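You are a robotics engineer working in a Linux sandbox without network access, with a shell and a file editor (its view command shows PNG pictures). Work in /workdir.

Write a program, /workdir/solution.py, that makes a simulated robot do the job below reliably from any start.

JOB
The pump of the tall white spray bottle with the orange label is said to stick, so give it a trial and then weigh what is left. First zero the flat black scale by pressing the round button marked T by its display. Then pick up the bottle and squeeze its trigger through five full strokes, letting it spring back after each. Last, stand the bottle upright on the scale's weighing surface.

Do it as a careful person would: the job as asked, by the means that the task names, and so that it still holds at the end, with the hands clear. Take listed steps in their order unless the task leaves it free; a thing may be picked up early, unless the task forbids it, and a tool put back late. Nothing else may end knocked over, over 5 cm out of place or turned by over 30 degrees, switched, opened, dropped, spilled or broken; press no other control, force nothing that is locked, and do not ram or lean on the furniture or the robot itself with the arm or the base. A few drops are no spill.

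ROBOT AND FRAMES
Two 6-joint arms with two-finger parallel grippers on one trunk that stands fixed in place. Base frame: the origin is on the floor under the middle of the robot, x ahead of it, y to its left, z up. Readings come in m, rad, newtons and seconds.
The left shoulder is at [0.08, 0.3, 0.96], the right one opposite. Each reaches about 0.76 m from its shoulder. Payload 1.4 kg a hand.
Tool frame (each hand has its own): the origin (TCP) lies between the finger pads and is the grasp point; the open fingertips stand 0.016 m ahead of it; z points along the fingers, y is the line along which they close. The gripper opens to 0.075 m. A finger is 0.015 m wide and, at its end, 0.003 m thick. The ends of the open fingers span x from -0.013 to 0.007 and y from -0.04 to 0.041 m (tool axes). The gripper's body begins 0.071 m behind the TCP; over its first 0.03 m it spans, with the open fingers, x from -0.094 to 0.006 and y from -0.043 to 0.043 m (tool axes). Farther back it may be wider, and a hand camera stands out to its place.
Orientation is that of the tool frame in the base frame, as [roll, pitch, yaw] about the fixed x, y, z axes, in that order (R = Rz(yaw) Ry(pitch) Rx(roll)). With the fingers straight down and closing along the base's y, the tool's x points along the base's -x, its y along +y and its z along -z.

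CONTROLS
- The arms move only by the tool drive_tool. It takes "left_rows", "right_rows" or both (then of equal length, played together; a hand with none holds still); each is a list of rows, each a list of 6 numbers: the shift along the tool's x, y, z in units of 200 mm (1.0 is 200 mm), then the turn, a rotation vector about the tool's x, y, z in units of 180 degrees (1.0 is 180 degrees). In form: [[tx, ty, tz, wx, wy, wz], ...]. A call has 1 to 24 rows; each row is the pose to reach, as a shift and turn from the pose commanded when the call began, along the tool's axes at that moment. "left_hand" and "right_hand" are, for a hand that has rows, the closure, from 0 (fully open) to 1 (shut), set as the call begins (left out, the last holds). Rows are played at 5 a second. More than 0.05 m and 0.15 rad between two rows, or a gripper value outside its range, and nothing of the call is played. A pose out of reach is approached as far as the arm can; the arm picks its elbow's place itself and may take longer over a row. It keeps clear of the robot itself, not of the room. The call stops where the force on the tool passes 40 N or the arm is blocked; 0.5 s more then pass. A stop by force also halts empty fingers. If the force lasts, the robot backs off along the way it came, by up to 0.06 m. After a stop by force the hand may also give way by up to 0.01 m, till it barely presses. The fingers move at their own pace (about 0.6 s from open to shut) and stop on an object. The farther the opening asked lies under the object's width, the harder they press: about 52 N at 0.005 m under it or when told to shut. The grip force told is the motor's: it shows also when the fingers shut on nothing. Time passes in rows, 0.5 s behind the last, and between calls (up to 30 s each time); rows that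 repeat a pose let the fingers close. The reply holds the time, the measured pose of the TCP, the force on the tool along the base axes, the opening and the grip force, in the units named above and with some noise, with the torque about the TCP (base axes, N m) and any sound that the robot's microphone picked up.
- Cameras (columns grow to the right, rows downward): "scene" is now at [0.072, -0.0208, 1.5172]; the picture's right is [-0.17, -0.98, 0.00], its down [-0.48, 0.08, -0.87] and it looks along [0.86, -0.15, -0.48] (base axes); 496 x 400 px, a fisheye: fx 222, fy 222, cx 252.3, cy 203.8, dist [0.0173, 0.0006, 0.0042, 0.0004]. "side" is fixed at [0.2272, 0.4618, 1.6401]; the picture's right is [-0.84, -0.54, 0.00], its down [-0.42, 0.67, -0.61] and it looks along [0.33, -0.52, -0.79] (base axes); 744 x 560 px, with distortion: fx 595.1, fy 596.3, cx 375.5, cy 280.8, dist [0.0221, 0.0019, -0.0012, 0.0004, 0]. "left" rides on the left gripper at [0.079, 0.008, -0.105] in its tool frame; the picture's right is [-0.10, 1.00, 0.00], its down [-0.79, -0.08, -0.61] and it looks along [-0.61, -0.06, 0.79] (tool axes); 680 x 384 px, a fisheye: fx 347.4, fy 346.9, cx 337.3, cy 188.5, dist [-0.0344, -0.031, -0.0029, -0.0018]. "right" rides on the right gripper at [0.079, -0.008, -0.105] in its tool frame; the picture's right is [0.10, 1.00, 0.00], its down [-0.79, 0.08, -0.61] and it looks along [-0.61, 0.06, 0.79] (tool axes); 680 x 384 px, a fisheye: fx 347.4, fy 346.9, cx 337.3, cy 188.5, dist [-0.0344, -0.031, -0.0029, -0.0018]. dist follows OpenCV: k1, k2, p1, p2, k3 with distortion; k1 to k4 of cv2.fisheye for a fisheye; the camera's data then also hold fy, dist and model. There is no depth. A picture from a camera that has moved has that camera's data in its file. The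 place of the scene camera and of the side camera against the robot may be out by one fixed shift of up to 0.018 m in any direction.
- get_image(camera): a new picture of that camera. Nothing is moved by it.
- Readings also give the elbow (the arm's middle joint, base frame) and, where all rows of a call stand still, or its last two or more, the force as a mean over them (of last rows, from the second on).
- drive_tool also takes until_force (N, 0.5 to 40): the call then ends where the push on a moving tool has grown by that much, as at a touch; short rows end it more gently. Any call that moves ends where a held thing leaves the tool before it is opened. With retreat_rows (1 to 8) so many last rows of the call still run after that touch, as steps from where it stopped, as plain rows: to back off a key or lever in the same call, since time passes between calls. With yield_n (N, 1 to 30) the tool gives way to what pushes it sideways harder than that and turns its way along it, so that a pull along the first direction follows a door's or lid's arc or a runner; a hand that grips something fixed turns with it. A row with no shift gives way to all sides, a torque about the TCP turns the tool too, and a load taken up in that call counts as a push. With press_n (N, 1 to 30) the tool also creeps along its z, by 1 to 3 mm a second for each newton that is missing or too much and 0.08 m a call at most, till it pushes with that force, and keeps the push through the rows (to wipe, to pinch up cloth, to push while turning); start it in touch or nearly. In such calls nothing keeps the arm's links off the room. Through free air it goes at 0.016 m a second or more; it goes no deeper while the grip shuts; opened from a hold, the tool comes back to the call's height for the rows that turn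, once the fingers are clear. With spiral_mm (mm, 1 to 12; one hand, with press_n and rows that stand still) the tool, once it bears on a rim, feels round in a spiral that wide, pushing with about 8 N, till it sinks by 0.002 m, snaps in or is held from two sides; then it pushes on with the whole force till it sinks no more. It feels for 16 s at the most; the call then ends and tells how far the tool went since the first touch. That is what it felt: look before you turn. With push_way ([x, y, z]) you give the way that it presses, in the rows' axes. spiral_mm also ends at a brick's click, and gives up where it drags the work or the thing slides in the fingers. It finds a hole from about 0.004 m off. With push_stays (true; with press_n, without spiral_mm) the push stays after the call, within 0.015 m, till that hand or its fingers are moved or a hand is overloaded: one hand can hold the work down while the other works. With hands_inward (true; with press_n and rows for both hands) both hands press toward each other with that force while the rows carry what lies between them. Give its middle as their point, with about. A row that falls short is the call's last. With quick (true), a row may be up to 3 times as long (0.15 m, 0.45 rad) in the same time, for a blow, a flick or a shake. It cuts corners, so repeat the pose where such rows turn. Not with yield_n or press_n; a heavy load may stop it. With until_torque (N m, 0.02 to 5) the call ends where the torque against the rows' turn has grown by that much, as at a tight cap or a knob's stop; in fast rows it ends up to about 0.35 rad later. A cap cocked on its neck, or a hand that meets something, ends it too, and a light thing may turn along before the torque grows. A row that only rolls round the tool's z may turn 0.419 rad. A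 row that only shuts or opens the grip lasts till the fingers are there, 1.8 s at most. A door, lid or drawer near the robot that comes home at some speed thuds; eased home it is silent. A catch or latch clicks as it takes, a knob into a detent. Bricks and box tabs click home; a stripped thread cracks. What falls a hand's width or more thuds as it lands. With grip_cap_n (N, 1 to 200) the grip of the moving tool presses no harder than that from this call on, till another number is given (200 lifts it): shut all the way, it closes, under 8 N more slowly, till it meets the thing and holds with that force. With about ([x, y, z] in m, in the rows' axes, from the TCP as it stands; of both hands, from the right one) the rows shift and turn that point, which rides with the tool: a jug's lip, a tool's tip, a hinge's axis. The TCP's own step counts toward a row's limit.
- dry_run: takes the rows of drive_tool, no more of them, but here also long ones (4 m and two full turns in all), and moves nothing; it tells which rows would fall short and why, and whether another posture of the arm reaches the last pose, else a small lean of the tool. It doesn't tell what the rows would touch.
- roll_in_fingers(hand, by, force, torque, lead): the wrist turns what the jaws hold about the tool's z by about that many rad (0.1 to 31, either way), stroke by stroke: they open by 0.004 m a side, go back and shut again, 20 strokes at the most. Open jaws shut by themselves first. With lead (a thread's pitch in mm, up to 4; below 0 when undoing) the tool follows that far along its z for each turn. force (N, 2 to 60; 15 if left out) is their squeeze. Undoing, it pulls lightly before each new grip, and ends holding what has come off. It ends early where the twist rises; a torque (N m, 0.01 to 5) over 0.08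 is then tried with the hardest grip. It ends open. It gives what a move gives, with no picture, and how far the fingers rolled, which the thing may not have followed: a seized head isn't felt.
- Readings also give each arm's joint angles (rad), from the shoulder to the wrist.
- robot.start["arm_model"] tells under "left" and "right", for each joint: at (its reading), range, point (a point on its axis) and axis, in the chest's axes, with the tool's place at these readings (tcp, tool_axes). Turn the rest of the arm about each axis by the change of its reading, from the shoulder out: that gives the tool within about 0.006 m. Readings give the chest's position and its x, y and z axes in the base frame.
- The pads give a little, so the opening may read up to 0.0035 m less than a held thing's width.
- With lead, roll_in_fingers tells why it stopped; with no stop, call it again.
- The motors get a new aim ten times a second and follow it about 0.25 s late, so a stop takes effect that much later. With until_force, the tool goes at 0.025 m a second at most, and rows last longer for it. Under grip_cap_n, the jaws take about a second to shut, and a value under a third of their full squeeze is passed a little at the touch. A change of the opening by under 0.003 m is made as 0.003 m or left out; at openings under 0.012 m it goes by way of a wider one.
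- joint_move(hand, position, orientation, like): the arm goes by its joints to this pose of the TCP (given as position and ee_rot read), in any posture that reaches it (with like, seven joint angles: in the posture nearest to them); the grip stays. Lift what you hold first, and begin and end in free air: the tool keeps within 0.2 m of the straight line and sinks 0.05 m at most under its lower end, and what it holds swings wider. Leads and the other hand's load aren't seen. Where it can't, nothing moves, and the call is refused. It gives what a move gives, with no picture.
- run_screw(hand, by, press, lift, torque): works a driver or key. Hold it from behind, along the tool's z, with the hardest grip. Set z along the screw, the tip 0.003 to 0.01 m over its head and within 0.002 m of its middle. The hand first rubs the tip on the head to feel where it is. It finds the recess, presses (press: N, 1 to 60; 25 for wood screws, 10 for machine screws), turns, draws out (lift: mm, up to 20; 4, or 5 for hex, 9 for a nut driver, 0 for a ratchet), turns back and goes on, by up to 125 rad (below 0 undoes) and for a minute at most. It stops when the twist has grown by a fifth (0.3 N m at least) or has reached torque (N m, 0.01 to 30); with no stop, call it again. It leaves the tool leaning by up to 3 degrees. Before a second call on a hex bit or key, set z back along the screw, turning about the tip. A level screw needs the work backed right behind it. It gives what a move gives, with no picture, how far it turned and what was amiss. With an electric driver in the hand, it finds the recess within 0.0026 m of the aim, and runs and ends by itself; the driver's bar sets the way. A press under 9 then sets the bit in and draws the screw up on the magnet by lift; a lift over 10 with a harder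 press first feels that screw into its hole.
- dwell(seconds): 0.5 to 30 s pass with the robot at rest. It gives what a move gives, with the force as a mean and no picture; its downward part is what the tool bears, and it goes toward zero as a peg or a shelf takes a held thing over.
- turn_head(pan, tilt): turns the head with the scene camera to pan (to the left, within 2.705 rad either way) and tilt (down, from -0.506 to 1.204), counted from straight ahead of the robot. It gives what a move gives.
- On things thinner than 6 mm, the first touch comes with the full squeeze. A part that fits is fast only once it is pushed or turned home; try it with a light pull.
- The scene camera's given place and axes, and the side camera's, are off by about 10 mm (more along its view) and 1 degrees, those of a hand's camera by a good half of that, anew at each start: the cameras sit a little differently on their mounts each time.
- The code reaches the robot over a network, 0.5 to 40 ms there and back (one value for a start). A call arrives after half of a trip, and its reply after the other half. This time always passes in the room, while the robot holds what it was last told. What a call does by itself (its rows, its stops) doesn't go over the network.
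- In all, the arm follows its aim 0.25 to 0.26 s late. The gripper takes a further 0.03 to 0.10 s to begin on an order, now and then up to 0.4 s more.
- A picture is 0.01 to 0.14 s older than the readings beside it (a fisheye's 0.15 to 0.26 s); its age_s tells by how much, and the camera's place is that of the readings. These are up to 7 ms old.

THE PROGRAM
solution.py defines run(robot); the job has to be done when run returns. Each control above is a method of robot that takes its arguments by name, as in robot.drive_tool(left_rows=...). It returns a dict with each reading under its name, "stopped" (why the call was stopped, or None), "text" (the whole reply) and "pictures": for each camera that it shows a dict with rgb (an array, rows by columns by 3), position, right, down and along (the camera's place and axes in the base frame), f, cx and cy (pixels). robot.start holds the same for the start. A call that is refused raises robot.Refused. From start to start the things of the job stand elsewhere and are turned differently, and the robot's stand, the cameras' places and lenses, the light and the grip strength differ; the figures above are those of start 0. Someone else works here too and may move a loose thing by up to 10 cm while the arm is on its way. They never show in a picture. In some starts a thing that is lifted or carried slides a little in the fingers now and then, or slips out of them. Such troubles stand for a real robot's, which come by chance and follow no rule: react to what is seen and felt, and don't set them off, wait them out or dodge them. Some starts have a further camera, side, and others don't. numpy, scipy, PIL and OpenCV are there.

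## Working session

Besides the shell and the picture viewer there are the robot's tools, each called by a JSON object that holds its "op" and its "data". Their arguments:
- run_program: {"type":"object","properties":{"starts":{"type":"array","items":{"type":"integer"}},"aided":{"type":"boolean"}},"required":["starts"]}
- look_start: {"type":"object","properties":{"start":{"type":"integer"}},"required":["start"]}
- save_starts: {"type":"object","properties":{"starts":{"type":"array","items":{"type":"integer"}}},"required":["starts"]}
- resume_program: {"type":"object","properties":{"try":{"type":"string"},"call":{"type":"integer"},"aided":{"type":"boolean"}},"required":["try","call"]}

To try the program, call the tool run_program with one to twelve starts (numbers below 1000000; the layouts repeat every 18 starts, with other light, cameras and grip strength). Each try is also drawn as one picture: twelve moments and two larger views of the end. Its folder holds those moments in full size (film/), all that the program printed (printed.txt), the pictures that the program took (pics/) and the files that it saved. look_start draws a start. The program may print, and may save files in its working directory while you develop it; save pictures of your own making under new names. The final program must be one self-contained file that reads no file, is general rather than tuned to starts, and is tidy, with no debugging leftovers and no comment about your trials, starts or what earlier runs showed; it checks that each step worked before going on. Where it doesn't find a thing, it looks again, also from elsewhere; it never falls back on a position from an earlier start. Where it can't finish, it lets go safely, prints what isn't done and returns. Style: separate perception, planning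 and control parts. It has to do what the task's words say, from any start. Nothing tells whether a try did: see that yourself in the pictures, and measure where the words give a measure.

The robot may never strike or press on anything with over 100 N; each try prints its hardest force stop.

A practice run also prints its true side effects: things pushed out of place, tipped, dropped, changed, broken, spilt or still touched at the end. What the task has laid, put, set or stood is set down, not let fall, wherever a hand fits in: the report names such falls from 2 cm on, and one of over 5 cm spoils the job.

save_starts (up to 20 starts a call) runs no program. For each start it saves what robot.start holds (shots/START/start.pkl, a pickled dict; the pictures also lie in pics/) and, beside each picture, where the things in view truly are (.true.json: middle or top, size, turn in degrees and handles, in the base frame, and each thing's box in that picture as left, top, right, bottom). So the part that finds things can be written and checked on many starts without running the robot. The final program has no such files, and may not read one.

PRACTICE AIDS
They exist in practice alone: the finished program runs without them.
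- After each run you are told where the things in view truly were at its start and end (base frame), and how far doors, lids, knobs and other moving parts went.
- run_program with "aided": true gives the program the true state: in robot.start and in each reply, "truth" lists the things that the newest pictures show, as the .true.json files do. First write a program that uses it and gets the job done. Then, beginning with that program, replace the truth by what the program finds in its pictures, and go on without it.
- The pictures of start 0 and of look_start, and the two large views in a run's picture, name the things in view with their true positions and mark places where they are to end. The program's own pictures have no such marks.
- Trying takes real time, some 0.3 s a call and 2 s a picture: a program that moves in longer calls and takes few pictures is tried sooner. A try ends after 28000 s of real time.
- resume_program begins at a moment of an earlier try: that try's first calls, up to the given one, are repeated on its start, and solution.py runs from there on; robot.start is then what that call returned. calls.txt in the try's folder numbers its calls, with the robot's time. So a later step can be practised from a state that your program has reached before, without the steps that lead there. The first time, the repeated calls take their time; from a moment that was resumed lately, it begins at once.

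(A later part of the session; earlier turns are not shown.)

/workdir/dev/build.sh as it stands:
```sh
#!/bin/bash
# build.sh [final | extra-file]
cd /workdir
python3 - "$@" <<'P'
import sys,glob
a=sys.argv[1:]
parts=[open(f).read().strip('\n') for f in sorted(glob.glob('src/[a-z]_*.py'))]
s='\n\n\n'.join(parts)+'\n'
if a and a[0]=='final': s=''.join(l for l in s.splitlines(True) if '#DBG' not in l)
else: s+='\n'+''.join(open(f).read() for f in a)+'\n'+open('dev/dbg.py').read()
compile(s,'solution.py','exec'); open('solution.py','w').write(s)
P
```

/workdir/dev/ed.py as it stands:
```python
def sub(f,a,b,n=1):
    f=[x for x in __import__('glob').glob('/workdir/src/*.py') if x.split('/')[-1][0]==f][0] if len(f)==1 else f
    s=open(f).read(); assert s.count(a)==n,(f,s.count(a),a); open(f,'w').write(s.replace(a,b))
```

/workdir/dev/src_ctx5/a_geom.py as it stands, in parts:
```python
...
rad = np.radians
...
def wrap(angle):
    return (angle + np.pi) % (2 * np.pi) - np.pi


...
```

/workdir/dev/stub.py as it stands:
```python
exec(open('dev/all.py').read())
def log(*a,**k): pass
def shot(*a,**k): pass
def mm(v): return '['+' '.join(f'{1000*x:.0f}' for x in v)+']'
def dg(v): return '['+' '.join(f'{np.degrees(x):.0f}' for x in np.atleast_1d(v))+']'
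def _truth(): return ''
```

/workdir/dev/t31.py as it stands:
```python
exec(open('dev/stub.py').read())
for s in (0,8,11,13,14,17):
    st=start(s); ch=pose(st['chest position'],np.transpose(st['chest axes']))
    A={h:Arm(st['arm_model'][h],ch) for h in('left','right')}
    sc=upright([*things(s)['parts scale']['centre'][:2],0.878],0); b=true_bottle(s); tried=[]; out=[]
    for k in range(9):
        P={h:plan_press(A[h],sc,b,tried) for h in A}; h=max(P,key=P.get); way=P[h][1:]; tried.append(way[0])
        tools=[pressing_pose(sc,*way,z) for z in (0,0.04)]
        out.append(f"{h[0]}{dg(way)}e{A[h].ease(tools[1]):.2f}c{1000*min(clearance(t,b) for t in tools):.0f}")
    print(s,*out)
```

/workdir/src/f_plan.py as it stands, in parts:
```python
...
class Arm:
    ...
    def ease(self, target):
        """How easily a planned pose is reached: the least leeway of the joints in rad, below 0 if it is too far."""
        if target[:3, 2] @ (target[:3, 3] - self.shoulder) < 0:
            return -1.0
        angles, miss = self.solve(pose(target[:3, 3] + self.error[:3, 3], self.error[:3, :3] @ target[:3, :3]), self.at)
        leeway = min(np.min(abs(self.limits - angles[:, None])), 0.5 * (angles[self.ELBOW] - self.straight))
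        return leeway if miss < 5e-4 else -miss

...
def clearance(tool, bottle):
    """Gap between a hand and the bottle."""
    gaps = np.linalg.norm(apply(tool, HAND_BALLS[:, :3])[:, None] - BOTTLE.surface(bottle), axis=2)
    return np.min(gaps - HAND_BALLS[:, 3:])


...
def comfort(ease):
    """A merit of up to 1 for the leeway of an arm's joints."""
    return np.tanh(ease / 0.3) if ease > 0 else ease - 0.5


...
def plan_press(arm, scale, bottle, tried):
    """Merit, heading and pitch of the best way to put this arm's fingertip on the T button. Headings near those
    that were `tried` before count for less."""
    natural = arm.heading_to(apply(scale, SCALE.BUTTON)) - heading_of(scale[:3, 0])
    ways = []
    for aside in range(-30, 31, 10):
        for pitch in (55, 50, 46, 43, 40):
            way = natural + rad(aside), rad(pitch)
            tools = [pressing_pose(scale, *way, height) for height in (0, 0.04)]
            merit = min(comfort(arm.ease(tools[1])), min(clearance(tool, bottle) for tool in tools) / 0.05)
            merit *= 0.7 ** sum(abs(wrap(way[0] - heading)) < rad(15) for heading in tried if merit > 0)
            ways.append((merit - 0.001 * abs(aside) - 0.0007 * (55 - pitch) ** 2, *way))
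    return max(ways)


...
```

```bash
cd /workdir && python3 dev/t31.py; cat dev/ed.py; cat src/g_control.py
```

```text
0 l[-57 40]e0.51c48 l[-37 40]e0.59c35 l[-57 43]e0.46c43 l[-37 40]e0.59c35 l[-57 43]e0.46c43 l[-17 40]e0.59c23 l[3 55]e0.19c12 l[-37 43]e0.54c30 l[-57 46]e0.41c38
8 l[-27 46]e0.50c189 l[-7 46]e0.47c182 l[-47 46]e0.46c200 r[35 43]e0.37c164 r[15 40]e0.39c177 r[55 40]e0.38c121 l[-27 50]e0.42c184 l[-7 50]e0.39c180 l[-47 46]e0.46c200
11 l[-60 46]e0.57c53 l[-40 40]e0.72c50 l[-60 50]e0.51c45 l[-20 40]e0.72c37 l[-40 40]e0.72c50 r[18 50]e0.37c24 l[0 55]e0.44c23 l[-60 50]e0.51c45 l[-20 43]e0.68c33
13 l[-57 40]e0.51c25 l[-57 40]e0.51c25 l[-27 55]e0.30c7 l[-27 55]e0.30c7 l[-57 43]e0.46c21 l[-27 55]e0.30c7 l[-27 55]e0.30c7 l[-27 55]e0.30c7 l[-27 55]e0.30c7
14 r[33 50]e0.52c153 l[-34 50]e0.50c180 r[13 50]e0.49c168 r[53 50]e0.48c111 l[-14 50]e0.47c177 l[-54 50]e0.46c188 r[33 50]e0.52c153 l[-34 50]e0.50c180 r[13 50]e0.49c168
17 l[-25 43]e0.37c61 l[-5 40]e0.39c53 l[-45 40]e0.38c74 l[-25 43]e0.37c61 l[-5 43]e0.32c48 l[-45 43]e0.31c72 r[32 40]e0.18c31 l[-25 43]e0.37c61 l[-5 43]e0.32c48
def sub(f,a,b,n=1):
    f=[x for x in __import__('glob').glob('/workdir/src/*.py') if x.split('/')[-1][0]==f][0] if len(f)==1 else f
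    s=open(f).read(); assert s.count(a)==n,(f,s.count(a),a); open(f,'w').write(s.replace(a,b))
# ======================================================================== control

class Rig:
    """The robot with its newest readings, and the number of clicks heard so far."""

    def __init__(self, robot):
        self.robot, self.readings, self.clicks = robot, robot.start, 0
        self.left, self.right = self.hands = Hand(self, "left"), Hand(self, "right")

    def ask(self, control, **arguments):
        reply = getattr(self.robot, control)(**arguments)
        self.clicks += str(reply.get("heard")).count("click")
        if control != "get_image":
            self.readings = reply
        return reply

    def picture(self, camera):
        return self.ask("get_image", camera=camera)["pictures"][camera]

    def look(self, point):
        """A view from the head toward a point, with the robot's arms left out."""
        way = unit(point - self.robot.start["pictures"]["scene"]["position"])
        self.ask("turn_head", pan=float(heading_of(way)), tilt=float(np.arcsin(-way[2])))
        view = View(self.picture("scene"))
        for hand in self.hands:
            hand.hide_from(view)
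        return view


class Hand:
    """One arm with its gripper and camera. Poses are those that this arm's readings give."""
    FREE, CAREFUL = (0.04, 0.13), (0.02, 0.08)     # longest step of a row: m, rad
    MOST_ROWS, LOADED_ROWS = 24, 15
    FULL_SQUEEZE = 200

    def __init__(self, rig, name):
        self.rig, self.name = rig, name
        start = rig.readings
        self.arm = Arm(start["arm_model"][name], pose(start["chest position"], np.transpose(start["chest axes"])))
        self.nominal = inverse(self.pose) @ View(start["pictures"][name]).pose
        self.mount = calibrate_mount(start["pictures"][name], self.nominal, self.opening)
        self.aim, self.aim_known, self.lift = self.pose, True, 0.0
        self.span, self.squeeze = WIDEST, self.FULL_SQUEEZE
        self.rest = pose(self.arm.shoulder + [0.25, 0, 0.09], hand_axes(0, rad(35)))

    def reading(self, key):
        return self.rig.readings[f"{self.name}_{key}"]

    @property
    def pose(self):
        return pose(self.reading("position"), Rotation.from_euler("xyz", self.reading("ee_rot")).as_matrix())

    @property
    def angles(self):
        return self.arm.solve(self.pose, np.array(self.reading("joint angles"))[self.arm.used])[0]

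    @property
    def trim(self):
        """How far the joints' aims lead them, beyond what the force of lifting explains."""
        angles = self.angles
        return self.arm.solve(self.aim, angles)[0] - angles - self.arm.effort(angles, self.lift)

    @property
    def opening(self):
        return self.reading("opening")

    @property
    def at_rest(self):
        return np.linalg.norm(self.pose[:3, 3] - self.rest[:3, 3]) < 0.03

    def calibrate(self):
        fit = calibrate_mount(self.rig.picture(self.name), self.nominal, self.opening)
        self.mount = max(self.mount, fit, key=lambda mount: mount.match)

    def look(self):
        """A view from this hand, with its own fingers left out."""
        view = View(self.rig.picture(self.name))
        tool = view.pose @ inverse(self.nominal)
        view.pose = tool @ self.mount.pose
        hide_gripper(view, tool, self.opening)
        return view

    def hide_from(self, view):
        joints = self.arm.forward(self.angles)[2]
        ball = unit(np.mgrid[-1:2, -1:2, -1:2].reshape(3, -1).T)
        for middle, radius in zip(apply(self.pose, HAND_BALLS[:, :3]), HAND_BALLS[:, 3]):
            view.hide(middle + (radius + 0.005) * ball, 1)
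        for a, b in zip(joints[1:3], joints[2:4]):
            view.hide(np.vstack([a + 0.055 * ball, b + 0.055 * ball]), 1)

    def play(self, poses, lift=None, opening=None, trim=None):
        """Drive the tool through poses while the force with which it lifts changes to `lift`. The joints' aims lead
        by what that force takes, and by `trim`: by default, whatever else they lead by now."""
        lifts = np.linspace(self.lift, self.lift if lift is None else lift, len(poses) + 1)[1:]
        trim = self.trim if trim is None else trim
        angles, aims = self.angles, []
        for target, force in zip(poses, lifts):
            angles, miss = self.arm.solve(target, angles)
            if miss > 0.03:
                raise Setback(f"a pose is out of the {self.name} arm's reach")
            aims.append(angles + trim + self.arm.effort(angles, force))
        self.lift, self.span = lifts[-1], opening or self.span
        self._target = poses[-1]  #DBG
        if self.lift > 0:
            for first in range(0, len(aims), self.LOADED_ROWS):
                self.drive(self.arm.from_above(aims[first:first + self.LOADED_ROWS]), opening)
        else:
            self.drive(aims, opening)

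    def drive(self, aims, opening):
        """Command the tool poses that these joint aims give."""
        path = [self.aim]
        for aim in aims + aims[-1:]:
            path += divided(path[-1], self.arm.forward(np.clip(aim, *self.arm.limits.T))[0], 0.045, 0.14)
        grip = {} if opening is None else {f"{self.name}_hand": 1 - opening / WIDEST, "grip_cap_n": self.squeeze}
        for first in range(1, len(path), self.MOST_ROWS):
            part = path[first:first + self.MOST_ROWS]
            rows = [(twist(inverse(self.aim) @ T) / np.repeat([0.2, np.pi], 3)).tolist() for T in part]
            self.rig.ask("drive_tool", **{f"{self.name}_rows": rows}, **grip)
            self.aim = part[-1]
            log('play', self.name, target=self._target, got=self.pose, rows=len(rows), options=f'L{self.lift:.1f} lag{np.linalg.norm(twist(inverse(self.aim) @ self.pose)[3:]):.3f}' if self.lift else '')  #DBG
            if self.rig.readings["stopped"]:
                self.aim, self.aim_known, self.lift = self.pose, False, 0.0
                raise Setback(f"the {self.name} arm was stopped: {self.rig.readings['stopped']}")

    def move(self, *targets, pace=FREE, **options):
        poses = [self.pose]
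        for target in targets:
            poses += between(poses[-1], target, *pace)
        self.play(poses[1:], **options)

    def settle(self, target, within=0.002, pace=CAREFUL):
        """Move to a pose, and make up for what the soft joints fall short."""
        for _ in range(4):
            error = twist(inverse(self.pose) @ target)
            if np.linalg.norm(error[:3]) < within and np.linalg.norm(error[3:]) < rad(1) + 5 * within:
                return
            self.move(target, pace=pace)

    def grip(self, opening, squeeze=FULL_SQUEEZE):
        self.squeeze = squeeze
        self.play([self.pose] * 2, opening=opening)

    def weigh(self):
        """Book what the joints give way by as the force of lifting."""
        per_newton = self.arm.effort(self.angles, 1.0)
        self.lift += self.trim @ per_newton / (per_newton @ per_newton)

    def go_round(self, target, centre, **options):
        """Move to a pose without coming nearer to what stands at `centre`."""
        self.move(*around(self.pose, target, centre), **options)

    def inspect(self, point, low=False):
        """A view of a point of the bench from close by."""
        self.move(viewing_pose(self.arm, point, low), opening=WIDEST)
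        return self.look()

    def close_in(self, grasp, expected):
        """Bring the open fingers round the bottle, looking on the way. Gives the bottle's pose as last seen."""
        bottle = recognise(self.inspect(expected[:3, 3]), BOTTLE, expected, 0.04)
        self.go_round(backed(bottle @ grasp.tool, STANDOFF), bottle[:3, 3], opening=grasp.opening)
        bottle = recognise(self.look(), BOTTLE, bottle, 0.03)
        for distance, within in ((0.06, 0.008), (0.025, 0.005), (0, 0.0035)):
            for _ in range(4):
                self.arm.note_error(expected @ grasp.tool, bottle @ grasp.tool)
                self.settle(backed(bottle @ grasp.tool, distance), within / 2)
                bottle = recognise(self.look(), BOTTLE, bottle, 2 * within)
                if np.linalg.norm((backed(bottle @ grasp.tool, distance) - self.pose)[:3, 3]) < within:
                    break
            else:
                raise Setback("the fingers did not come round the bottle")
        log('tcp in bottle', mm((inverse(bottle) @ self.pose)[:3, 3]) + dg(turn_vector((inverse(bottle @ grasp.tool) @ self.pose)[:3, :3])))  #DBG
        return bottle

    def withdraw(self):
        """Let go of what is between the fingers, and draw them straight back."""
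        if 0.005 < self.opening < self.span - 0.004:
            self.grip(self.span)
        self.lift = 0.0
        if not self.at_rest:
            self.move(backed(self.pose, STANDOFF), pace=self.CAREFUL)
        if not self.aim_known:      # a stop has reset the command; an arm that is free stands where that is
            self.aim, self.aim_known = self.pose, True

    def go_home(self):
        if not self.at_rest:
            self.go_round(self.rest, backed(self.pose, -STANDOFF)[:3, 3], opening=WIDEST)


class Hold:
    """A hand's hold on the bottle. Poses of the bottle are those that this hand's readings give."""
    MOST_SLIDE = 0.01
    LIFTING_SQUEEZE = 26    # enough to carry the bottle, with little flick if it slips out

    def __init__(self, hand, grasp, bottle):
        self.hand, self.grasp, self.home, self.unloaded = hand, grasp, bottle, hand.trim
        self.held = inverse(hand.pose) @ bottle @ upright((0, 0, 0), grasp.skew * grasp.flat)
        self.base = None    # while the bottle is lifted: the nearest place where it can be stood

    @property
    def bottle(self):
        return self.hand.pose @ self.held

    @property
    def grips(self):
        return abs(self.hand.opening - self.grasp.width) < 0.008

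    def feel(self):
        if not self.grips:
            raise Setback("the bottle is not in the fingers")

    def check(self):
        """Make sure that the bottle is in the fingers, and see how it sits there."""
        self.feel()
        self.held = inverse(self.hand.pose) @ recognise(self.hand.look(), BOTTLE, self.bottle, 0.012)
        log('held', mm(inverse(self.held)[:3, 3]) + dg(turn_vector((inverse(self.held @ self.grasp.tool))[:3, :3])) + _truth())  #DBG
        self.check_slide()

    def check_slide(self, since_last_look=0.0):
        if inverse(self.held)[2, 3] - self.grasp.point[2] + since_last_look > self.MOST_SLIDE:
            raise Setback("the bottle has slid in the fingers")

    def take(self):
        self.hand.grip(0, self.LIFTING_SQUEEZE if self.grasp.flat else Hand.FULL_SQUEEZE)
        self.check()

    def spin(self, place):
        """Turn the bottle while it stands."""
        self.hand.move(place @ inverse(self.held), pace=self.hand.CAREFUL, trim=self.unloaded)
        self.feel()

    def lift(self):
        """Pull upward harder until the bottle comes off its base, and raise it a little."""
        hand, start, self.base = self.hand, self.hand.pose, self.home
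        for force in np.arange(4, 16, 1.5):
            hand.play([start] * 3, lift=force, trim=self.unloaded)
            if hand.pose[2, 3] > start[2, 3] + 0.014:
                break
        self.rise_to(start[2, 3] + 0.025)
        hand.weigh()
        self.check()

    def rise_to(self, height):
        self.hand.settle(shifted(self.hand.pose, max(0, height - self.hand.pose[2, 3]) * UP), 0.01)

    def carry(self, place, height):
        """Bring the bottle to this height over a place, rising before it goes sideways."""
        target = shifted(place, height * UP) @ inverse(self.held)
        self.rise_to(target[2, 3])
        self.hand.move(target, pace=self.hand.CAREFUL)
        self.hand.settle(target, 0.007)
        self.base = place
        self.check()

    def put_down(self, place):
        """Lower the bottle until its base bears it."""
        tool = place @ inverse(self.held)
        self.hand.settle(shifted(tool, 0.008 * UP), 0.006)
        self.hand.play([tool] * 6, lift=-2, trim=self.unloaded)
        self.base = None

    def put_back(self):
        """Stand a lifted bottle on the nearest safe place, whichever way it points now."""
        if self.base is not None and self.grips:
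            place = moved_like(self.base, self.base, pose(self.base[:3, 3], self.bottle[:3, :3]))
            if np.linalg.norm((self.bottle - place)[:2, 3]) > 0.03:
                self.hand.settle(shifted(place, (CARRYING_HEIGHT + SCALE.HEIGHT) * UP) @ inverse(self.held), 0.01)
            self.put_down(place)

    def release(self):
        """Open the fingers; at the collar, centre them on it before they open fully beside the trigger."""
        hand, grasp = self.hand, self.grasp
        if self.grips and hand.lift > 0:
            hand.play([hand.pose] * 10, lift=-2)
        if self.grips and not grasp.flat:
            bottle = self.bottle
            hand.grip(grasp.width + 0.012)
            for _ in range(3):
                bottle = recognise(hand.look(), BOTTLE, bottle, 0.012)
                centred = pose(apply(bottle, grasp.point), hand.pose[:3, :3])
                log('freeing', mm((inverse(bottle) @ hand.pose)[:3, 3]) + dg(turn_vector((inverse(bottle @ grasp.tool) @ hand.pose)[:3, :3])) + _truth())  #DBG
                if np.linalg.norm((centred - hand.pose)[:3, 3]) < 0.005:
                    break
                hand.settle(centred, 0.003)
        hand.grip(grasp.opening)
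```

```bash
cd /workdir && cat > /tmp/e1.py <<'P'
exec(open('dev/ed.py').read())
sub('f','''            merit = min(comfort(arm.ease(tools[1])), min(clearance(tool, bottle) for tool in tools) / 0.05)
            merit *= 0.7 ** sum(abs(wrap(way[0] - heading)) < rad(15) for heading in tried if merit > 0)
            ways.append((merit - 0.001 * abs(aside) - 0.0007 * (55 - pitch) ** 2, *way))
''','''            gap = min(clearance(tool, bottle) for tool in tools)
            merit = min(comfort(arm.ease(tools[1])), gap / 0.05, gap / 0.02 - 0.6)
            merit -= 0.001 * abs(aside) + 0.0007 * (55 - pitch) ** 2
            merit *= 0.7 ** sum(abs(wrap(way[0] - heading)) < rad(15) for heading in tried if merit > 0)
            ways.append((merit, *way))
''')
P
sed -i 's/for s in (0,8,11,13,14,17):/for s in range(18):/; s/range(9)/range(6)/' dev/t31.py; python3 dev/t31.py > /tmp/before.txt; python3 /tmp/e1.py; dev/build.sh; python3 dev/t31.py > /tmp/after.txt; cut -d' ' -f1-3 /tmp/before.txt | paste - <(cut -d' ' -f1-3 /tmp/after.txt); cat /tmp/after.txt
```

```text
0 l[-57 40]e0.51c48	0 l[-57 40]e0.51c48
1 l[-27 46]e0.50c150	1 l[-27 46]e0.50c150
2 l[-30 50]e0.58c99	2 l[-30 50]e0.58c99
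3 l[-22 50]e0.50c208	3 l[-22 50]e0.50c208
4 l[-30 50]e0.58c177	4 l[-30 50]e0.58c177
5 l[-25 55]e0.57c181	5 l[-25 55]e0.57c181
6 r[33 50]e0.52c102	6 r[33 50]e0.52c102
7 r[21 46]e0.42c50	7 r[21 46]e0.42c50
8 l[-27 46]e0.50c189	8 l[-27 46]e0.50c189
9 l[-22 50]e0.50c97	9 l[-22 50]e0.50c97
10 r[31 46]e0.43c83	10 r[31 46]e0.43c83
11 l[-60 46]e0.57c53	11 l[-60 46]e0.57c53
12 l[-25 43]e0.37c153	12 l[-25 43]e0.37c153
13 l[-57 40]e0.51c25	13 l[-57 40]e0.51c25
14 r[33 50]e0.52c153	14 r[33 50]e0.52c153
15 r[31 46]e0.43c107	15 r[31 46]e0.43c107
16 l[-22 50]e0.50c89	16 l[-22 50]e0.50c89
17 l[-25 43]e0.37c61	17 l[-25 43]e0.37c61
0 l[-57 40]e0.51c48 l[-37 40]e0.59c35 l[-57 40]e0.51c48 l[-37 40]e0.59c35 l[-57 40]e0.51c48 l[-17 40]e0.59c23
1 l[-27 46]e0.50c150 l[-7 46]e0.47c142 l[-47 46]e0.46c162 r[35 43]e0.37c127 r[15 40]e0.39c138 r[55 40]e0.38c105
2 l[-30 50]e0.58c99 l[-10 50]e0.56c92 l[-50 50]e0.55c110 r[38 46]e0.49c77 r[18 46]e0.45c90 r[58 46]e0.44c57
3 l[-22 50]e0.50c208 l[-2 50]e0.47c206 l[-42 50]e0.47c214 l[-22 50]e0.50c208 l[-2 50]e0.47c206 l[-42 50]e0.47c214
4 l[-30 50]e0.58c177 l[-10 50]e0.56c171 l[-50 50]e0.55c186 r[38 46]e0.49c156 r[18 46]e0.45c166 r[58 46]e0.44c121
5 l[-25 55]e0.57c181 l[-5 50]e0.63c182 l[-45 50]e0.62c198 r[41 43]e0.42c169 r[21 43]e0.37c181 r[61 43]e0.36c142
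6 r[33 50]e0.52c102 l[-34 50]e0.50c121 r[13 50]e0.49c106 r[53 50]e0.48c94 l[-14 50]e0.47c111 l[-54 50]e0.46c134
7 r[21 46]e0.42c50 l[-31 46]e0.40c70 l[-11 43]e0.43c63 l[-51 43]e0.42c87 r[41 50]e0.32c39 r[21 46]e0.42c50
8 l[-27 46]e0.50c189 l[-7 46]e0.47c182 l[-47 46]e0.46c200 r[35 43]e0.37c164 r[15 40]e0.39c177 r[55 40]e0.38c121
9 l[-22 50]e0.50c97 l[-2 50]e0.47c93 l[-42 50]e0.47c106 l[-22 50]e0.50c97 l[-2 50]e0.47c93 l[-42 50]e0.47c106
10 r[31 46]e0.43c83 l[-31 46]e0.40c105 r[11 43]e0.45c88 r[51 43]e0.44c70 l[-11 43]e0.43c97 l[-51 43]e0.42c123
11 l[-60 46]e0.57c53 l[-40 40]e0.72c50 l[-60 46]e0.57c53 l[-40 40]e0.72c50 l[-20 40]e0.72c37 r[18 50]e0.37c24
12 l[-25 43]e0.37c153 l[-5 40]e0.39c146 l[-45 40]e0.38c169 l[-25 43]e0.37c153 l[-5 40]e0.39c146 l[-45 40]e0.38c169
13 l[-57 40]e0.51c25 l[-57 40]e0.51c25 l[-57 40]e0.51c25 l[-57 40]e0.51c25 l[-57 40]e0.51c25 l[-57 40]e0.51c25
14 r[33 50]e0.52c153 l[-34 50]e0.50c180 r[13 50]e0.49c168 r[53 50]e0.48c111 l[-14 50]e0.47c177 l[-54 50]e0.46c188
15 r[31 46]e0.43c107 l[-31 46]e0.40c132 r[11 43]e0.45c119 r[51 43]e0.44c81 l[-11 43]e0.43c126 l[-51 43]e0.42c148
16 l[-22 50]e0.50c89 l[-2 50]e0.47c89 l[-42 50]e0.47c94 l[-22 50]e0.50c89 l[-2 50]e0.47c89 l[-42 50]e0.47c94
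17 l[-25 43]e0.37c61 l[-5 40]e0.39c53 l[-45 40]e0.38c74 l[-25 43]e0.37c61 l[-5 40]e0.39c53 l[-45 40]e0.38c74
```

{"op": "run_program", "data": {"starts": [504,13,17]}}

```text
start 504: the program ran to its end; ended at 315 s after 170 calls; force stops 0; side effects: none; picture: runs/030_start504/film.png
truly, at the start (base frame, m): parts scale tare button middle [0.579, 0.045, 0.879], slid to -0.0 (shut 0.0, open 0.002); spray bottle middle [0.587, -0.079, 0.995], turned 82.0 degrees; spray bottle trigger middle [0.582, -0.116, 1.085], turned to -0.0 degrees (shut 0.0, open 20.0); parts scale pan top [0.683, 0.1, 0.878], turned -90.0 degrees; big nut middle [0.6, 0.48, 0.864], turned -50.0 degrees; long bolt middle [0.641, 0.531, 0.865], turned 20.0 degrees; parts scale middle [0.665, 0.1, 0.869], turned -90.0 degrees; big nut middle [0.692, 0.505, 0.864], turned -70.0 degrees; big nut middle [0.71, 0.485, 0.864], turned -90.0 degrees; vice screw bar middle [0.46, 0.7, 0.906], turned to 0.0 degrees (shut 0.0, open 200.0); long bolt middle [0.697, 0.568, 0.865], turned -138.0 degrees; right workbench drawer middle [0.779, -0.369, 0.735], slid to 0.0 (shut 0.0, open 0.544); wire brush middle [0.806, 0.27, 0.88], turned -88.0 degrees; long bolt middle [0.748, 0.518, 0.865], turned -98.0 degrees; left workbench drawer middle [0.779, 0.369, 0.735], slid to 0.0 (shut 0.0, open 0.544); vice jaw middle [0.535, 0.7, 0.93], slid to 0.0 (shut 0.0, open 0.08)
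truly, at the end (base frame, m): parts scale tare button middle [0.579, 0.045, 0.879], slid to -0.0 (shut 0.0, open 0.002); spray bottle middle [0.687, 0.1, 1.013], turned 160.0 degrees; spray bottle trigger middle [0.721, 0.088, 1.103], turned to -0.0 degrees (shut 0.0, open 20.0); parts scale pan top [0.683, 0.1, 0.878], turned -90.0 degrees; big nut middle [0.6, 0.48, 0.864], turned -50.0 degrees; long bolt middle [0.641, 0.531, 0.865], turned 20.0 degrees; parts scale middle [0.665, 0.1, 0.869], turned -90.0 degrees; vice screw bar middle [0.46, 0.7, 0.906], turned to 0.0 degrees (shut 0.0, open 200.0)
truly, parts that move: parts scale tare button slides from 0 (shut) to 2 (open) mm: -0 at the start, -0 to 2 on the way, -0 at the end; spray bottle trigger turns from 0 (shut) to 20 (open) degrees: -0 at the start, -0 to 20 on the way, -0 at the end; vice screw bar turns from 0 (shut) to 200 (open) degrees: 0 at the start, 0 to 0 on the way, 0 at the end; right workbench drawer slides from 0 (shut) to 544 (open) mm: 0 at the start, 0 to 0 on the way, 0 at the end; left workbench drawer slides from 0 (shut) to 544 (open) mm: 0 at the start, 0 to 0 on the way, 0 at the end; vice jaw slides from 0 (shut) to 80 (open) mm: 0 at the start, 0 to 0 on the way, 0 at the end; bracket bolt turns from 0 (shut) to 200 (open) degrees: 0 at the start, 0 to 0 on the way, 0 at the end; started screw turns from 0 (shut) to 1656 (open) degrees: 0 at the start, 0 to 0 on the way, 0 at the end
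Setback: the bottle is not where it was expected
Setback: the left arm was stopped: stopped in row 7 (left hand): the held thing left the tool; the commanded pose is now the measured one
Done.
calls 170 t=315 cpu=99

start 13: the program ran to its end; ended at 306 s after 172 calls; force stops 0; side effects: none; picture: runs/030_start13/film.png
truly, at the start (base frame, m): parts scale tare button middle [0.579, 0.045, 0.879], slid to -0.0 (shut 0.0, open 0.002); spray bottle middle [0.568, -0.063, 0.995], turned -64.0 degrees; spray bottle trigger middle [0.552, -0.03, 1.085], turned to -0.0 degrees (shut 0.0, open 20.0); parts scale pan top [0.683, 0.1, 0.878], turned -90.0 degrees; long bolt middle [0.641, 0.531, 0.865], turned 20.0 degrees; parts scale middle [0.665, 0.1, 0.869], turned -90.0 degrees; big nut middle [0.692, 0.505, 0.864], turned -70.0 degrees; long bolt middle [0.697, 0.568, 0.865], turned -138.0 degrees; long bolt middle [0.748, 0.518, 0.865], turned -98.0 degrees; wire brush middle [0.806, 0.27, 0.88], turned -88.0 degrees; right workbench drawer middle [0.779, -0.369, 0.735], slid to 0.0 (shut 0.0, open 0.544); left workbench drawer middle [0.779, 0.369, 0.735], slid to 0.0 (shut 0.0, open 0.544); vice jaw middle [0.535, 0.7, 0.93], slid to 0.0 (shut 0.0, open 0.08); cross screwdriver middle [0.825, -0.38, 0.875], turned 98.0 degrees
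truly, at the end (base frame, m): parts scale tare button middle [0.579, 0.045, 0.879], slid to -0.0 (shut 0.0, open 0.002); spray bottle middle [0.686, 0.101, 1.013], turned 161.0 degrees; spray bottle trigger middle [0.721, 0.09, 1.103], turned to -0.0 degrees (shut 0.0, open 20.0); parts scale pan top [0.683, 0.1, 0.878], turned -90.0 degrees; big nut middle [0.6, 0.48, 0.864], turned -50.0 degrees; long bolt middle [0.641, 0.531, 0.865], turned 20.0 degrees; parts scale middle [0.665, 0.1, 0.869], turned -90.0 degrees
truly, parts that move: parts scale tare button slides from 0 (shut) to 2 (open) mm: -0 at the start, -0 to 2 on the way, -0 at the end; spray bottle trigger turns from 0 (shut) to 20 (open) degrees: -0 at the start, -0 to 20 on the way, -0 at the end; right workbench drawer slides from 0 (shut) to 544 (open) mm: 0 at the start, 0 to 0 on the way, 0 at the end; left workbench drawer slides from 0 (shut) to 544 (open) mm: 0 at the start, 0 to 0 on the way, 0 at the end; vice jaw slides from 0 (shut) to 80 (open) mm: 0 at the start, 0 to 0 on the way, 0 at the end; vice screw bar turns from 0 (shut) to 200 (open) degrees: 0 at the start, 0 to 0 on the way, 0 at the end; bracket bolt turns from 0 (shut) to 200 (open) degrees: 0 at the start, 0 to 0 on the way, 0 at the end; started nail slides from 0 (shut) to 24 (open) mm: 0 at the start, 0 to 0 on the way, 0 at the end
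Setback: the bottle is not where it was expected
Done.
calls 172 t=306 cpu=83

start 17: the program ran to its end; ended at 278 s after 143 calls; force stops 0; side effects: none; picture: runs/030_start17/film.png
truly, at the start (base frame, m): parts scale tare button middle [0.629, 0.045, 0.879], slid to -0.0 (shut 0.0, open 0.002); spray bottle middle [0.725, -0.04, 0.995], turned -175.0 degrees; spray bottle trigger middle [0.762, -0.037, 1.085], turned to -0.0 degrees (shut 0.0, open 20.0); parts scale pan top [0.733, 0.1, 0.878], turned -90.0 degrees; big nut middle [0.65, 0.48, 0.864], turned -50.0 degrees; long bolt middle [0.691, 0.531, 0.865], turned 20.0 degrees; parts scale middle [0.715, 0.1, 0.869], turned -90.0 degrees; big nut middle [0.742, 0.505, 0.864], turned -70.0 degrees; big nut middle [0.76, 0.485, 0.864], turned -90.0 degrees; long bolt middle [0.747, 0.568, 0.865], turned -138.0 degrees; vice jaw middle [0.585, 0.7, 0.93], slid to 0.0 (shut 0.0, open 0.08)
truly, at the end (base frame, m): parts scale tare button middle [0.629, 0.045, 0.879], slid to -0.0 (shut 0.0, open 0.002); spray bottle middle [0.739, 0.104, 1.013], turned 161.0 degrees; spray bottle trigger middle [0.773, 0.092, 1.103], turned to -0.0 degrees (shut 0.0, open 20.0); parts scale pan top [0.733, 0.1, 0.878], turned -90.0 degrees; big nut middle [0.65, 0.48, 0.864], turned -50.0 degrees
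truly, parts that move: parts scale tare button slides from 0 (shut) to 2 (open) mm: -0 at the start, -0 to 2 on the way, -0 at the end; spray bottle trigger turns from 0 (shut) to 20 (open) degrees: -0 at the start, -0 to 20 on the way, -0 at the end; vice jaw slides from 0 (shut) to 80 (open) mm: 0 at the start, 0 to 0 on the way, 0 at the end; left workbench drawer slides from 0 (shut) to 544 (open) mm: 0 at the start, 0 to 0 on the way, 0 at the end; started screw turns from 0 (shut) to 1656 (open) degrees: 0 at the start, 0 to 0 on the way, 0 at the end; bracket bolt turns from 0 (shut) to 200 (open) degrees: 0 at the start, 0 to 0 on the way, 0 at the end; started nail slides from 0 (shut) to 24 (open) mm: 0 at the start, 0 to 0 on the way, 0 at the end; ultrasonic bath power button slides from 0 (shut) to 2 (open) mm: -0 at the start, -0 to -0 on the way, -0 at the end
Done.
calls 143 t=278 cpu=82
```

```bash
cd /workdir; cat dev/lg.sh dev/lk.sh; dev/lk.sh 030_start504 0 400 'SETBACK|PLAN|press|STROKE|held|freeing' | cut -c1-200; echo; dev/lk.sh 030_start13 0 400 'SETBACK|PLAN|press|STROKE|held|freeing' | cut -c1-200
```

```text
#!/bin/bash
# lg.sh dir from to : compact log
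awk -v a=$2 -v b=$3 '{ if (match($1,/^#[0-9]+/)) n=substr($1,2)+0; if (n>=a && n<=b) print }' /workdir/runs/$1/log.txt | sed -E 's/^ +//; s/ t=[0-9.]+//; s/ n=[0-9]+//; s/ +$//; s/, /,/g; s/  +/ /g' | cut -c1-${4:-200}
#!/bin/bash
# lk.sh dir from to [regex] : key lines only
/workdir/dev/lg.sh $1 $2 $3 170 | grep -E "${4:-PLAN|SETB|held|freeing|stopped|press|STROKE|off|on pan|thud}" | sed -E 's/: stopped in row.*//; s/stopped in row.*/STOP/; s/SEE //; s/TRUE /T/'
#8 press left[-56 40]
#26 PLAN right grasp[90 0 0] place[615 -50 844] stand[0 0][-35]
#40 held [-0 -4 193][1 0 0]
#43 SETBACK the bottle is not where it was expected
#50 PLAN left grasp[0 0 -10] place[615 -50 844] standNone
#63 held [-5 -1 250][1 -3 -0]
#67 l p=[584 -78 1244] e=[-21 17 147][-13 -18 -0] Fz=-0 o=0.0 g20/0 L8.5 lag0.071 STOP
#67 SETBACK the left arm was stopped
#74 PLAN left grasp[0 0 -10] place[615 -45 844] standNone
#92 held [-2 -2 250][0 2 1]
#97 held [-3 -1 248][1 0 0]
#97 PLAN pump [600 -45 844][-34]
#99 held [-3 -2 250][-0 2 1]
#102 held [-2 -2 250][-0 2 1]
#114 STROKE 1 0.0521 1
#121 STROKE 2 0.052 1
#126 STROKE 3 0.0521 1
#133 STROKE 4 0.0521 1
#140 STROKE 5 0.0522 1
#150 held [-3 -1 251][-0 7 0]
#155 held [-3 -1 250][0 7 1]

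#8 press left[-54 40]
#25 PLAN right grasp[-90 0 0] place[610 -40 851] stand[0 0][77]
#39 held [-0 3 194][-0 -2 -1]
#42 SETBACK the bottle is not where it was expected
#49 PLAN left grasp[-90 0 0] place[610 -35 852] stand[0 0][12]
#63 held [-1 6 195][0 4 -2]
#66 freeing [4 -0 192][4 2 -1]
#70 freeing [1 1 198][2 1 -1]
#77 PLAN left grasp[0 -10 -10] place[610 -35 852] standNone
#92 held [-6 -1 250][-10 0 3]
#98 held [-6 -1 250][-10 0 2]
#98 PLAN pump [595 -20 852][-32]
#100 held [-6 -1 251][-10 -0 3]
#103 held [-7 -1 250][-10 -0 2]
#115 STROKE 1 0.0518 1
#120 STROKE 2 0.0525 1
#127 STROKE 3 0.0525 1
#135 STROKE 4 0.0518 1
#143 STROKE 5 0.0522 1
#153 held [-6 -1 251][-9 4 2]
#157 held [-7 -0 251][-10 4 2]
```

View /workdir/runs/030_start504/film.png

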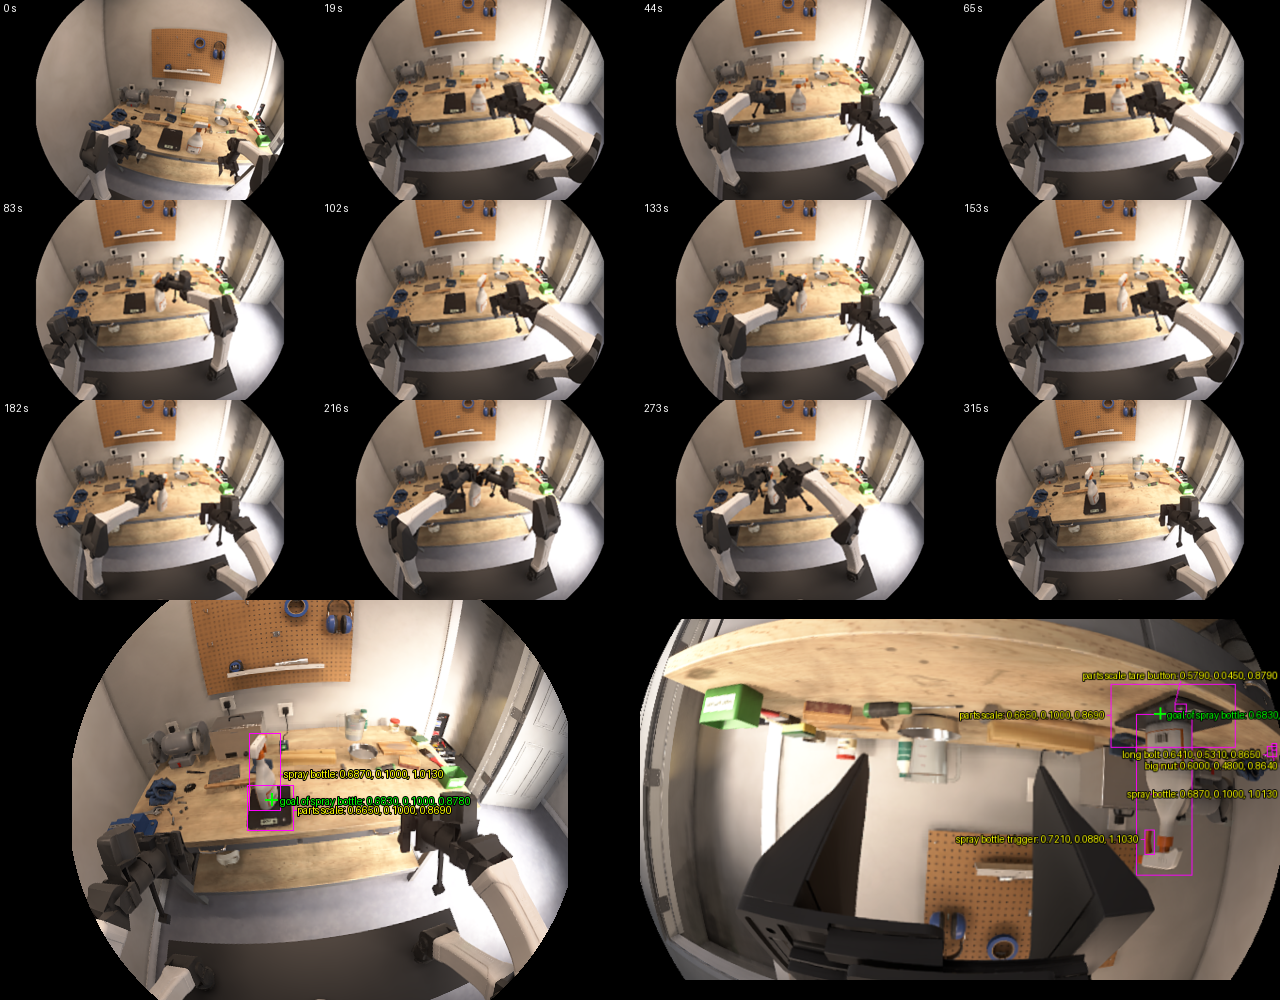

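```bash
cd /workdir && dev/lg.sh 030_start504 38 46 220; echo; dev/lg.sh 030_start13 37 45 220; ls runs/030_start504 | head -80 | tr '\n' ' '; echo; cat src/b_view.py
```

```text
#38 SEE bottle m=0.34 s=287 [587 -79 1071] up[0 -1] h[-93]
#38 tcp in bottle [-2 -3 194][2 0 1]
#38 offset [-0 -19]
#39 r p=[584 -78 1064] e=[0 -1 -0][-0 0 -0] Fz=-0 o=32.4 g0/52
#40 SEE bottle m=0.33 s=248 [588 -78 1071] up[0 -1] h[-95]
#40 held [-0 -4 193][1 0 0]
#41 r p=[611 -81 1065] e=[2 1 4][-0 -1 -0] Fz=-0 o=32.4 g0/52
#42 r p=[611 -80 1065] e=[-0 0 0][0 0 0] Fz=-0 o=44.3 g0/0
#43 SEE bottle m=0.24 s=207 [612 -69 1081] up[-1 4] h[-42]
#43 SETBACK the bottle is not where it was expected
#44 r p=[610 -80 1063] e=[-0 -0 -2][-0 0 0] Fz=0 o=49.3 g0/0
#45 r p=[549 -180 1054] e=[5 -0 -9][-0 1 -0] Fz=-1 o=49.3 g0/0
#46 r p=[328 -299 1048] e=[-2 1 -3][1 -0 0] Fz=-2 o=75.0 g0/0

#37 SEE bottle m=0.37 s=337 [575 -63 1055] up[2 5] h[117]
#37 tcp in bottle [-2 2 195][1 -2 -0]
#37 offset [10 -24]
#38 r p=[573 -65 1051] e=[-1 1 -0][-0 -0 0] Fz=1 o=32.3 g0/55
#39 SEE bottle m=0.39 s=280 [576 -63 1056] up[1 5] h[116]
#39 held [-0 3 194][-0 -2 -1]
#40 r p=[602 -65 1052] e=[-3 6 4][0 -1 2] Fz=1 o=32.3 g0/55
#41 r p=[602 -67 1051] e=[-1 -2 -1][-0 0 -0] Fz=-0 o=44.2 g0/0
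#42 SEE bottle m=0.20 s=251 [591 -60 1050] up[7 5] h[85]
#42 SETBACK the bottle is not where it was expected
#43 r p=[602 -67 1050] e=[0 -0 -0][0 0 -0] Fz=1 o=49.0 g0/0
#44 r p=[489 -45 1045] e=[5 -3 -9][-1 1 -0] Fz=1 o=49.0 g0/0
#45 r p=[335 -300 1050] e=[5 0 0][-0 -1 -1] Fz=-3 o=74.9 g0/0
calls.pkl calls.txt film film.png fit_006_scenebottle.jpg fit_006_scenescale.jpg fit_008_bottle.jpg fit_011_scale.jpg fit_014_scale.jpg fit_024_scenebottle.jpg fit_024_scenescale.jpg fit_026_bottle.jpg fit_028_bottle.jpg fit_030_bottle.jpg fit_033_bottle.jpg fit_035_bottle.jpg fit_038_bottle.jpg fit_040_bottle.jpg fit_043_bottle.jpg fit_048_scenebottle.jpg fit_048_scenescale.jpg fit_050_bottle.jpg fit_053_bottle.jpg fit_055_bottle.jpg fit_057_bottle.jpg fit_059_bottle.jpg fit_061_bottle.jpg fit_063_bottle.jpg fit_072_scenebottle.jpg fit_072_scenescale.jpg fit_074_bottle.jpg fit_077_bottle.jpg fit_079_bottle.jpg fit_081_bottle.jpg fit_083_bottle.jpg fit_085_bottle.jpg fit_087_bottle.jpg fit_090_bottle.jpg fit_092_bottle.jpg fit_097_bottle.jpg fit_099_bottle.jpg fit_102_bottle.jpg fit_104_bottle.jpg fit_106_bottle.jpg fit_109_bottle.jpg fit_111_bottle.jpg fit_113_bottle.jpg fit_117_bottle.jpg fit_124_bottle.jpg fit_129_bottle.jpg fit_136_bottle.jpg fit_143_bottle.jpg fit_150_bottle.jpg fit_152_bottle.jpg fit_152_scale.jpg fit_155_bottle.jpg fit_157_bottle.jpg fit_157_scale.jpg fit_165_scenebottle.jpg fit_165_scenescale.jpg fit_167_bottle.jpg fit_169_bottle.jpg fit_169_scale.jpg log.txt pics printed.txt solution.py 
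# ======================================================================== perception: pictures and outlines

DARK, LIGHT, ORANGE, WHITE = 1, 2, 3, 4     # what lies on the inner side of an outline


class View:
    """A picture with its lens model; `pose` is the camera's place in the frame that is worked in."""

    def __init__(self, picture):
        self.focal = np.array([picture["f"], picture.get("fy", picture["f"])])
        self.centre = np.array([picture["cx"], picture["cy"]])
        self.dist = np.asarray(picture["dist"], float)
        axes = np.c_[picture["right"], picture["down"], picture["along"]]
        self.pose = pose(picture["position"], Rotation.from_matrix(axes).as_matrix())
        self.rgb = cv2.GaussianBlur(picture["rgb"].astype(np.float32), (0, 0), 0.7)
        rows, columns = np.indices(self.rgb.shape[:2])
        self.free = (np.hypot(columns - self.centre[0], rows - self.centre[1])
                     < 0.485 * self.rgb.shape[1]).astype(np.float32)
        logs = np.log(self.rgb + 12)
        self.light = logs.mean(2)
        warmth = logs[..., 0] - (logs[..., 1] + logs[..., 2]) / 2
        bright = self.light > np.percentile(self.light[self.free > 0], 50)
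        self.warmth = warmth - np.percentile(warmth[bright], 20)

    def project(self, points):
        """Pixels of points, through the fisheye lens."""
        local = (np.asarray(points, float) - self.pose[:3, 3]) @ self.pose[:3, :3]
        radius = np.hypot(local[..., 0], local[..., 1]) + 1e-12
        angle = np.arctan2(radius, local[..., 2])
        a2, k = np.minimum(angle, 1.3) ** 2, self.dist
        bent = angle * (1 + a2 * (k[0] + a2 * (k[1] + a2 * (k[2] + a2 * k[3]))))
        return local[..., :2] * (bent / radius)[..., None] * self.focal + self.centre

    def rays(self, pixels):
        flat = (np.asarray(pixels, float) - self.centre) / self.focal
        bent = np.linalg.norm(flat, axis=-1) + 1e-12
        angle, k = bent, self.dist
        for _ in range(10):
            a2 = angle ** 2
            angle = bent / (1 + a2 * (k[0] + a2 * (k[1] + a2 * (k[2] + a2 * k[3]))))
        local = np.concatenate([flat * (np.sin(angle) / bent)[..., None], np.cos(angle)[..., None]], -1)
        return local @ self.pose[:3, :3].T

    def hide(self, points, margin=4):
        """Leave out the part of the picture that the hull of these points covers."""
        hull = cv2.convexHull(np.round(self.project(points)).astype(np.int32))
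        cv2.fillConvexPoly(self.free, hull, 0)
        cv2.polylines(self.free, [hull], True, 0, 2 * margin)

    @staticmethod
    def sample(image, pixels):
        grid = np.asarray(pixels, np.float32).reshape(len(pixels), -1, 2)
        values = cv2.remap(image, grid, None, cv2.INTER_LINEAR, borderValue=0)
        return values.reshape(pixels.shape[:-1] + image.shape[2:])

    def edge_strength(self, pixels, normals, kinds, reach):
        """For steps of one pixel along each outward normal: how well an edge of that kind fits (0 to 1),
        and the plain contrast, whose peak gives the edge's exact place."""
        line = pixels[:, None] + np.arange(-reach - 2, reach + 3)[None, :, None] * normals[:, None]
        rgb, light, warmth, free = (self.sample(m, line) for m in (self.rgb, self.light, self.warmth, self.free))
        contrast = np.linalg.norm(rgb[:, 3:-1] - rgb[:, 1:-3], axis=2)
        relative = contrast / (rgb[:, 2:-2].sum(2) / 1.7 + 30)
        brighter, inner, outer = light[:, 4:] - light[:, :-4], warmth[:, :-4], warmth[:, 4:]
        kinds = kinds[:, None]
        gate = np.select(
            [kinds == DARK, kinds == LIGHT, kinds == ORANGE],
            [ramp(brighter, 0.0, 0.25), ramp(-brighter, 0.0, 0.25),
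             ramp(inner - outer, 0.0, 0.2) * ramp(inner, 0.25, 0.6)],
            ramp(-inner, -0.45, -0.25) * ramp(outer - inner, -0.2, -0.05))
        strength = gate * relative / (relative + 0.1) * (free[:, 2:-2] > 0.99)
        return strength, contrast


def ramp(x, low, high):
    return np.clip((x - low) / (high - low), 0, 1)


class Fit:
    """A thing's pose, how well its outline matches (0 to 1), and the matched length in pixels."""

    def __init__(self, T, match=0.0, support=0.0):
        self.pose, self.match, self.support = T, match, support


def outline_in(view, model, T):
    """The part of a model's outline that shows: model points, pixels, picture normals, kinds, lengths."""
    points, normals, kinds, lengths = model.outline(apply(inverse(T), view.pose[:3, 3]))
    placed = apply(T, points)
    pixels = view.project(placed)
    across = unit(view.project(placed + 1e-4 * normals @ T[:3, :3].T) - pixels)
    lengths = lengths * view.focal[0] / np.linalg.norm(placed - view.pose[:3, 3], axis=1)
    shows = view.sample(view.free, pixels) > 0.99 if len(points) else np.zeros(0, bool)
    return points[shows], pixels[shows], across[shows], kinds[shows], lengths[shows]


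def nearest_edges(view, pixels, across, kinds, reach):
    """Offset in pixels and strength of the best edge near each outline point."""
    strength, contrast = view.edge_strength(pixels, across, kinds, reach + 1)
    offsets = np.arange(-reach, reach + 1)
    before, here, after = contrast[:, :-2], contrast[:, 1:-1], contrast[:, 2:]
    peaks = strength[:, 1:-1] * ((here >= before) & (here > after))
    pick = np.arange(len(pixels)), np.argmax(peaks * np.exp(-(offsets / (reach + 1.0)) ** 2), axis=1)
    bend = np.minimum(before[pick] - 2 * here[pick] + after[pick], -1e-6)
    return offsets[pick[1]] + np.clip((before[pick] - after[pick]) / (2 * bend), -0.5, 0.5), peaks[pick]


def fit_outline(views, model, start, sigma, prior=None, reaches=(8, 5, 3, 2, 2)):
    """Move a model from `start` onto the edges of some views. `sigma` (shift, turn; in the model's axes,
    about its pivot) says how far it is likely to be from `prior`."""
    pivot = pose(model.pivot)
    prior = (start if prior is None else prior) @ pivot
    stiffness = np.diag(1 / np.asarray(sigma, float) ** 2)
    nudges = [untwist(1e-5 * d) for d in np.eye(6)]
    T = start @ pivot
    for reach in reaches:
        parts = []
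        for view in views:
            points, pixels, across, kinds, lengths = outline_in(view, model, T @ inverse(pivot))
            if len(points):
                slopes = [np.sum((view.project(apply(T @ n, points - model.pivot)) - pixels) * across, 1) / 1e-5
                          for n in nudges]
                parts.append(np.c_[np.transpose(slopes), kinds, lengths,
                                   np.transpose(nearest_edges(view, pixels, across, kinds, reach))])
        if sum(map(len, parts)) < 12:
            return Fit(start)
        data = np.vstack(parts)
        J, (kinds, lengths, offsets, strength) = data[:, :6], data[:, 6:].T
        off_prior, step = twist(inverse(prior) @ T), np.zeros(6)
        for width in (0.8 * reach, 0.5 * reach, 0.35 * reach, 0.35 * reach):
            weights = 0.15 * lengths * strength / (1 + ((offsets - J @ step) / width) ** 2) ** 2
            weights /= max(1.0, reach / 3) ** 2
            H = J.T @ (J * weights[:, None]) + stiffness
            step = np.linalg.solve(H, J.T @ (weights * offsets) - stiffness @ off_prior)
        T = T @ untwist(step)
    matched = lengths * strength * np.exp(-((offsets - J @ step) / 1.3) ** 2)
    support = min(matched.sum(), 12 * matched[kinds != WHITE].sum())     # white edges alone could be anything
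    return Fit(T @ inverse(pivot), support / lengths.sum(), support)


def slide_outline(view, model, T, reach):
    """Shift a model across the view, by up to `reach` pixels, to where its outline matches best."""
    points, pixels, across, kinds, lengths = outline_in(view, model, T)
    if len(points) < 12:
        return T
    span = int(1.42 * reach) + 2
    strength = view.edge_strength(pixels, across, kinds, span)[0]
    shifts = np.mgrid[-reach:reach + 1:2, -reach:reach + 1:2].reshape(2, -1).T
    index = np.round(across @ shifts.T).astype(int) + span
    best = shifts[np.argmax(lengths @ np.take_along_axis(strength, index, 1))]
    middle = apply(T, np.average(points, 0, lengths))
    eye = view.pose[:3, 3]
    return shifted(T, eye + view.rays(view.project(middle) + best) * np.linalg.norm(middle - eye) - middle)


def polyline(corners, spacing, closed=False):
    """Evenly spread points along a line of corners, with their tangents and the length each stands for."""
    corners = np.asarray(corners, float)
    points, tangents, lengths = [], [], []
    for a, b in zip(corners if closed else corners[:-1], np.roll(corners, -1, 0)):
        length = np.linalg.norm(b - a)
        n = max(1, round(length / spacing))
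        points += [a + (b - a) * (i + 0.5) / n for i in range(n)]
        tangents += [(b - a) / length] * n
        lengths += [length / n] * n
    return np.array(points), np.array(tangents), np.array(lengths)


class Lines:
    """Edges that are fixed on a thing, each with a way outward and the face it lies on."""

    def __init__(self):
        self.rows = np.zeros((0, 14))

    def add(self, corners, inside, kind, face=(0, 0, 0), closed=False, spacing=0.003, weight=1.0):
        points, tangents, lengths = polyline(corners, spacing, closed)
        face = face(points) if callable(face) else np.broadcast_to(face, points.shape)
        outward = points - (inside(points) if callable(inside) else inside)
        rows = np.c_[points, tangents, outward, face, np.full(len(points), kind), weight * lengths]
        self.rows = np.vstack([self.rows, rows])

    def outline(self, eye):
        sight = unit(eye - self.rows[:, :3])
        face = self.rows[:, 9:12]
        shows = (np.sum(sight * face, 1) > 0.1) | ~face.any(1)
        rows, normals = self.rows[shows], np.cross(self.rows[:, 3:6], sight)[shows]
        size = np.linalg.norm(normals, axis=1)
        normals = unit(normals) * np.sign(np.sum(normals * rows[:, 6:9], 1))[:, None]
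        return rows[:, :3], normals, rows[:, 12].astype(int), rows[:, 13] * size
```

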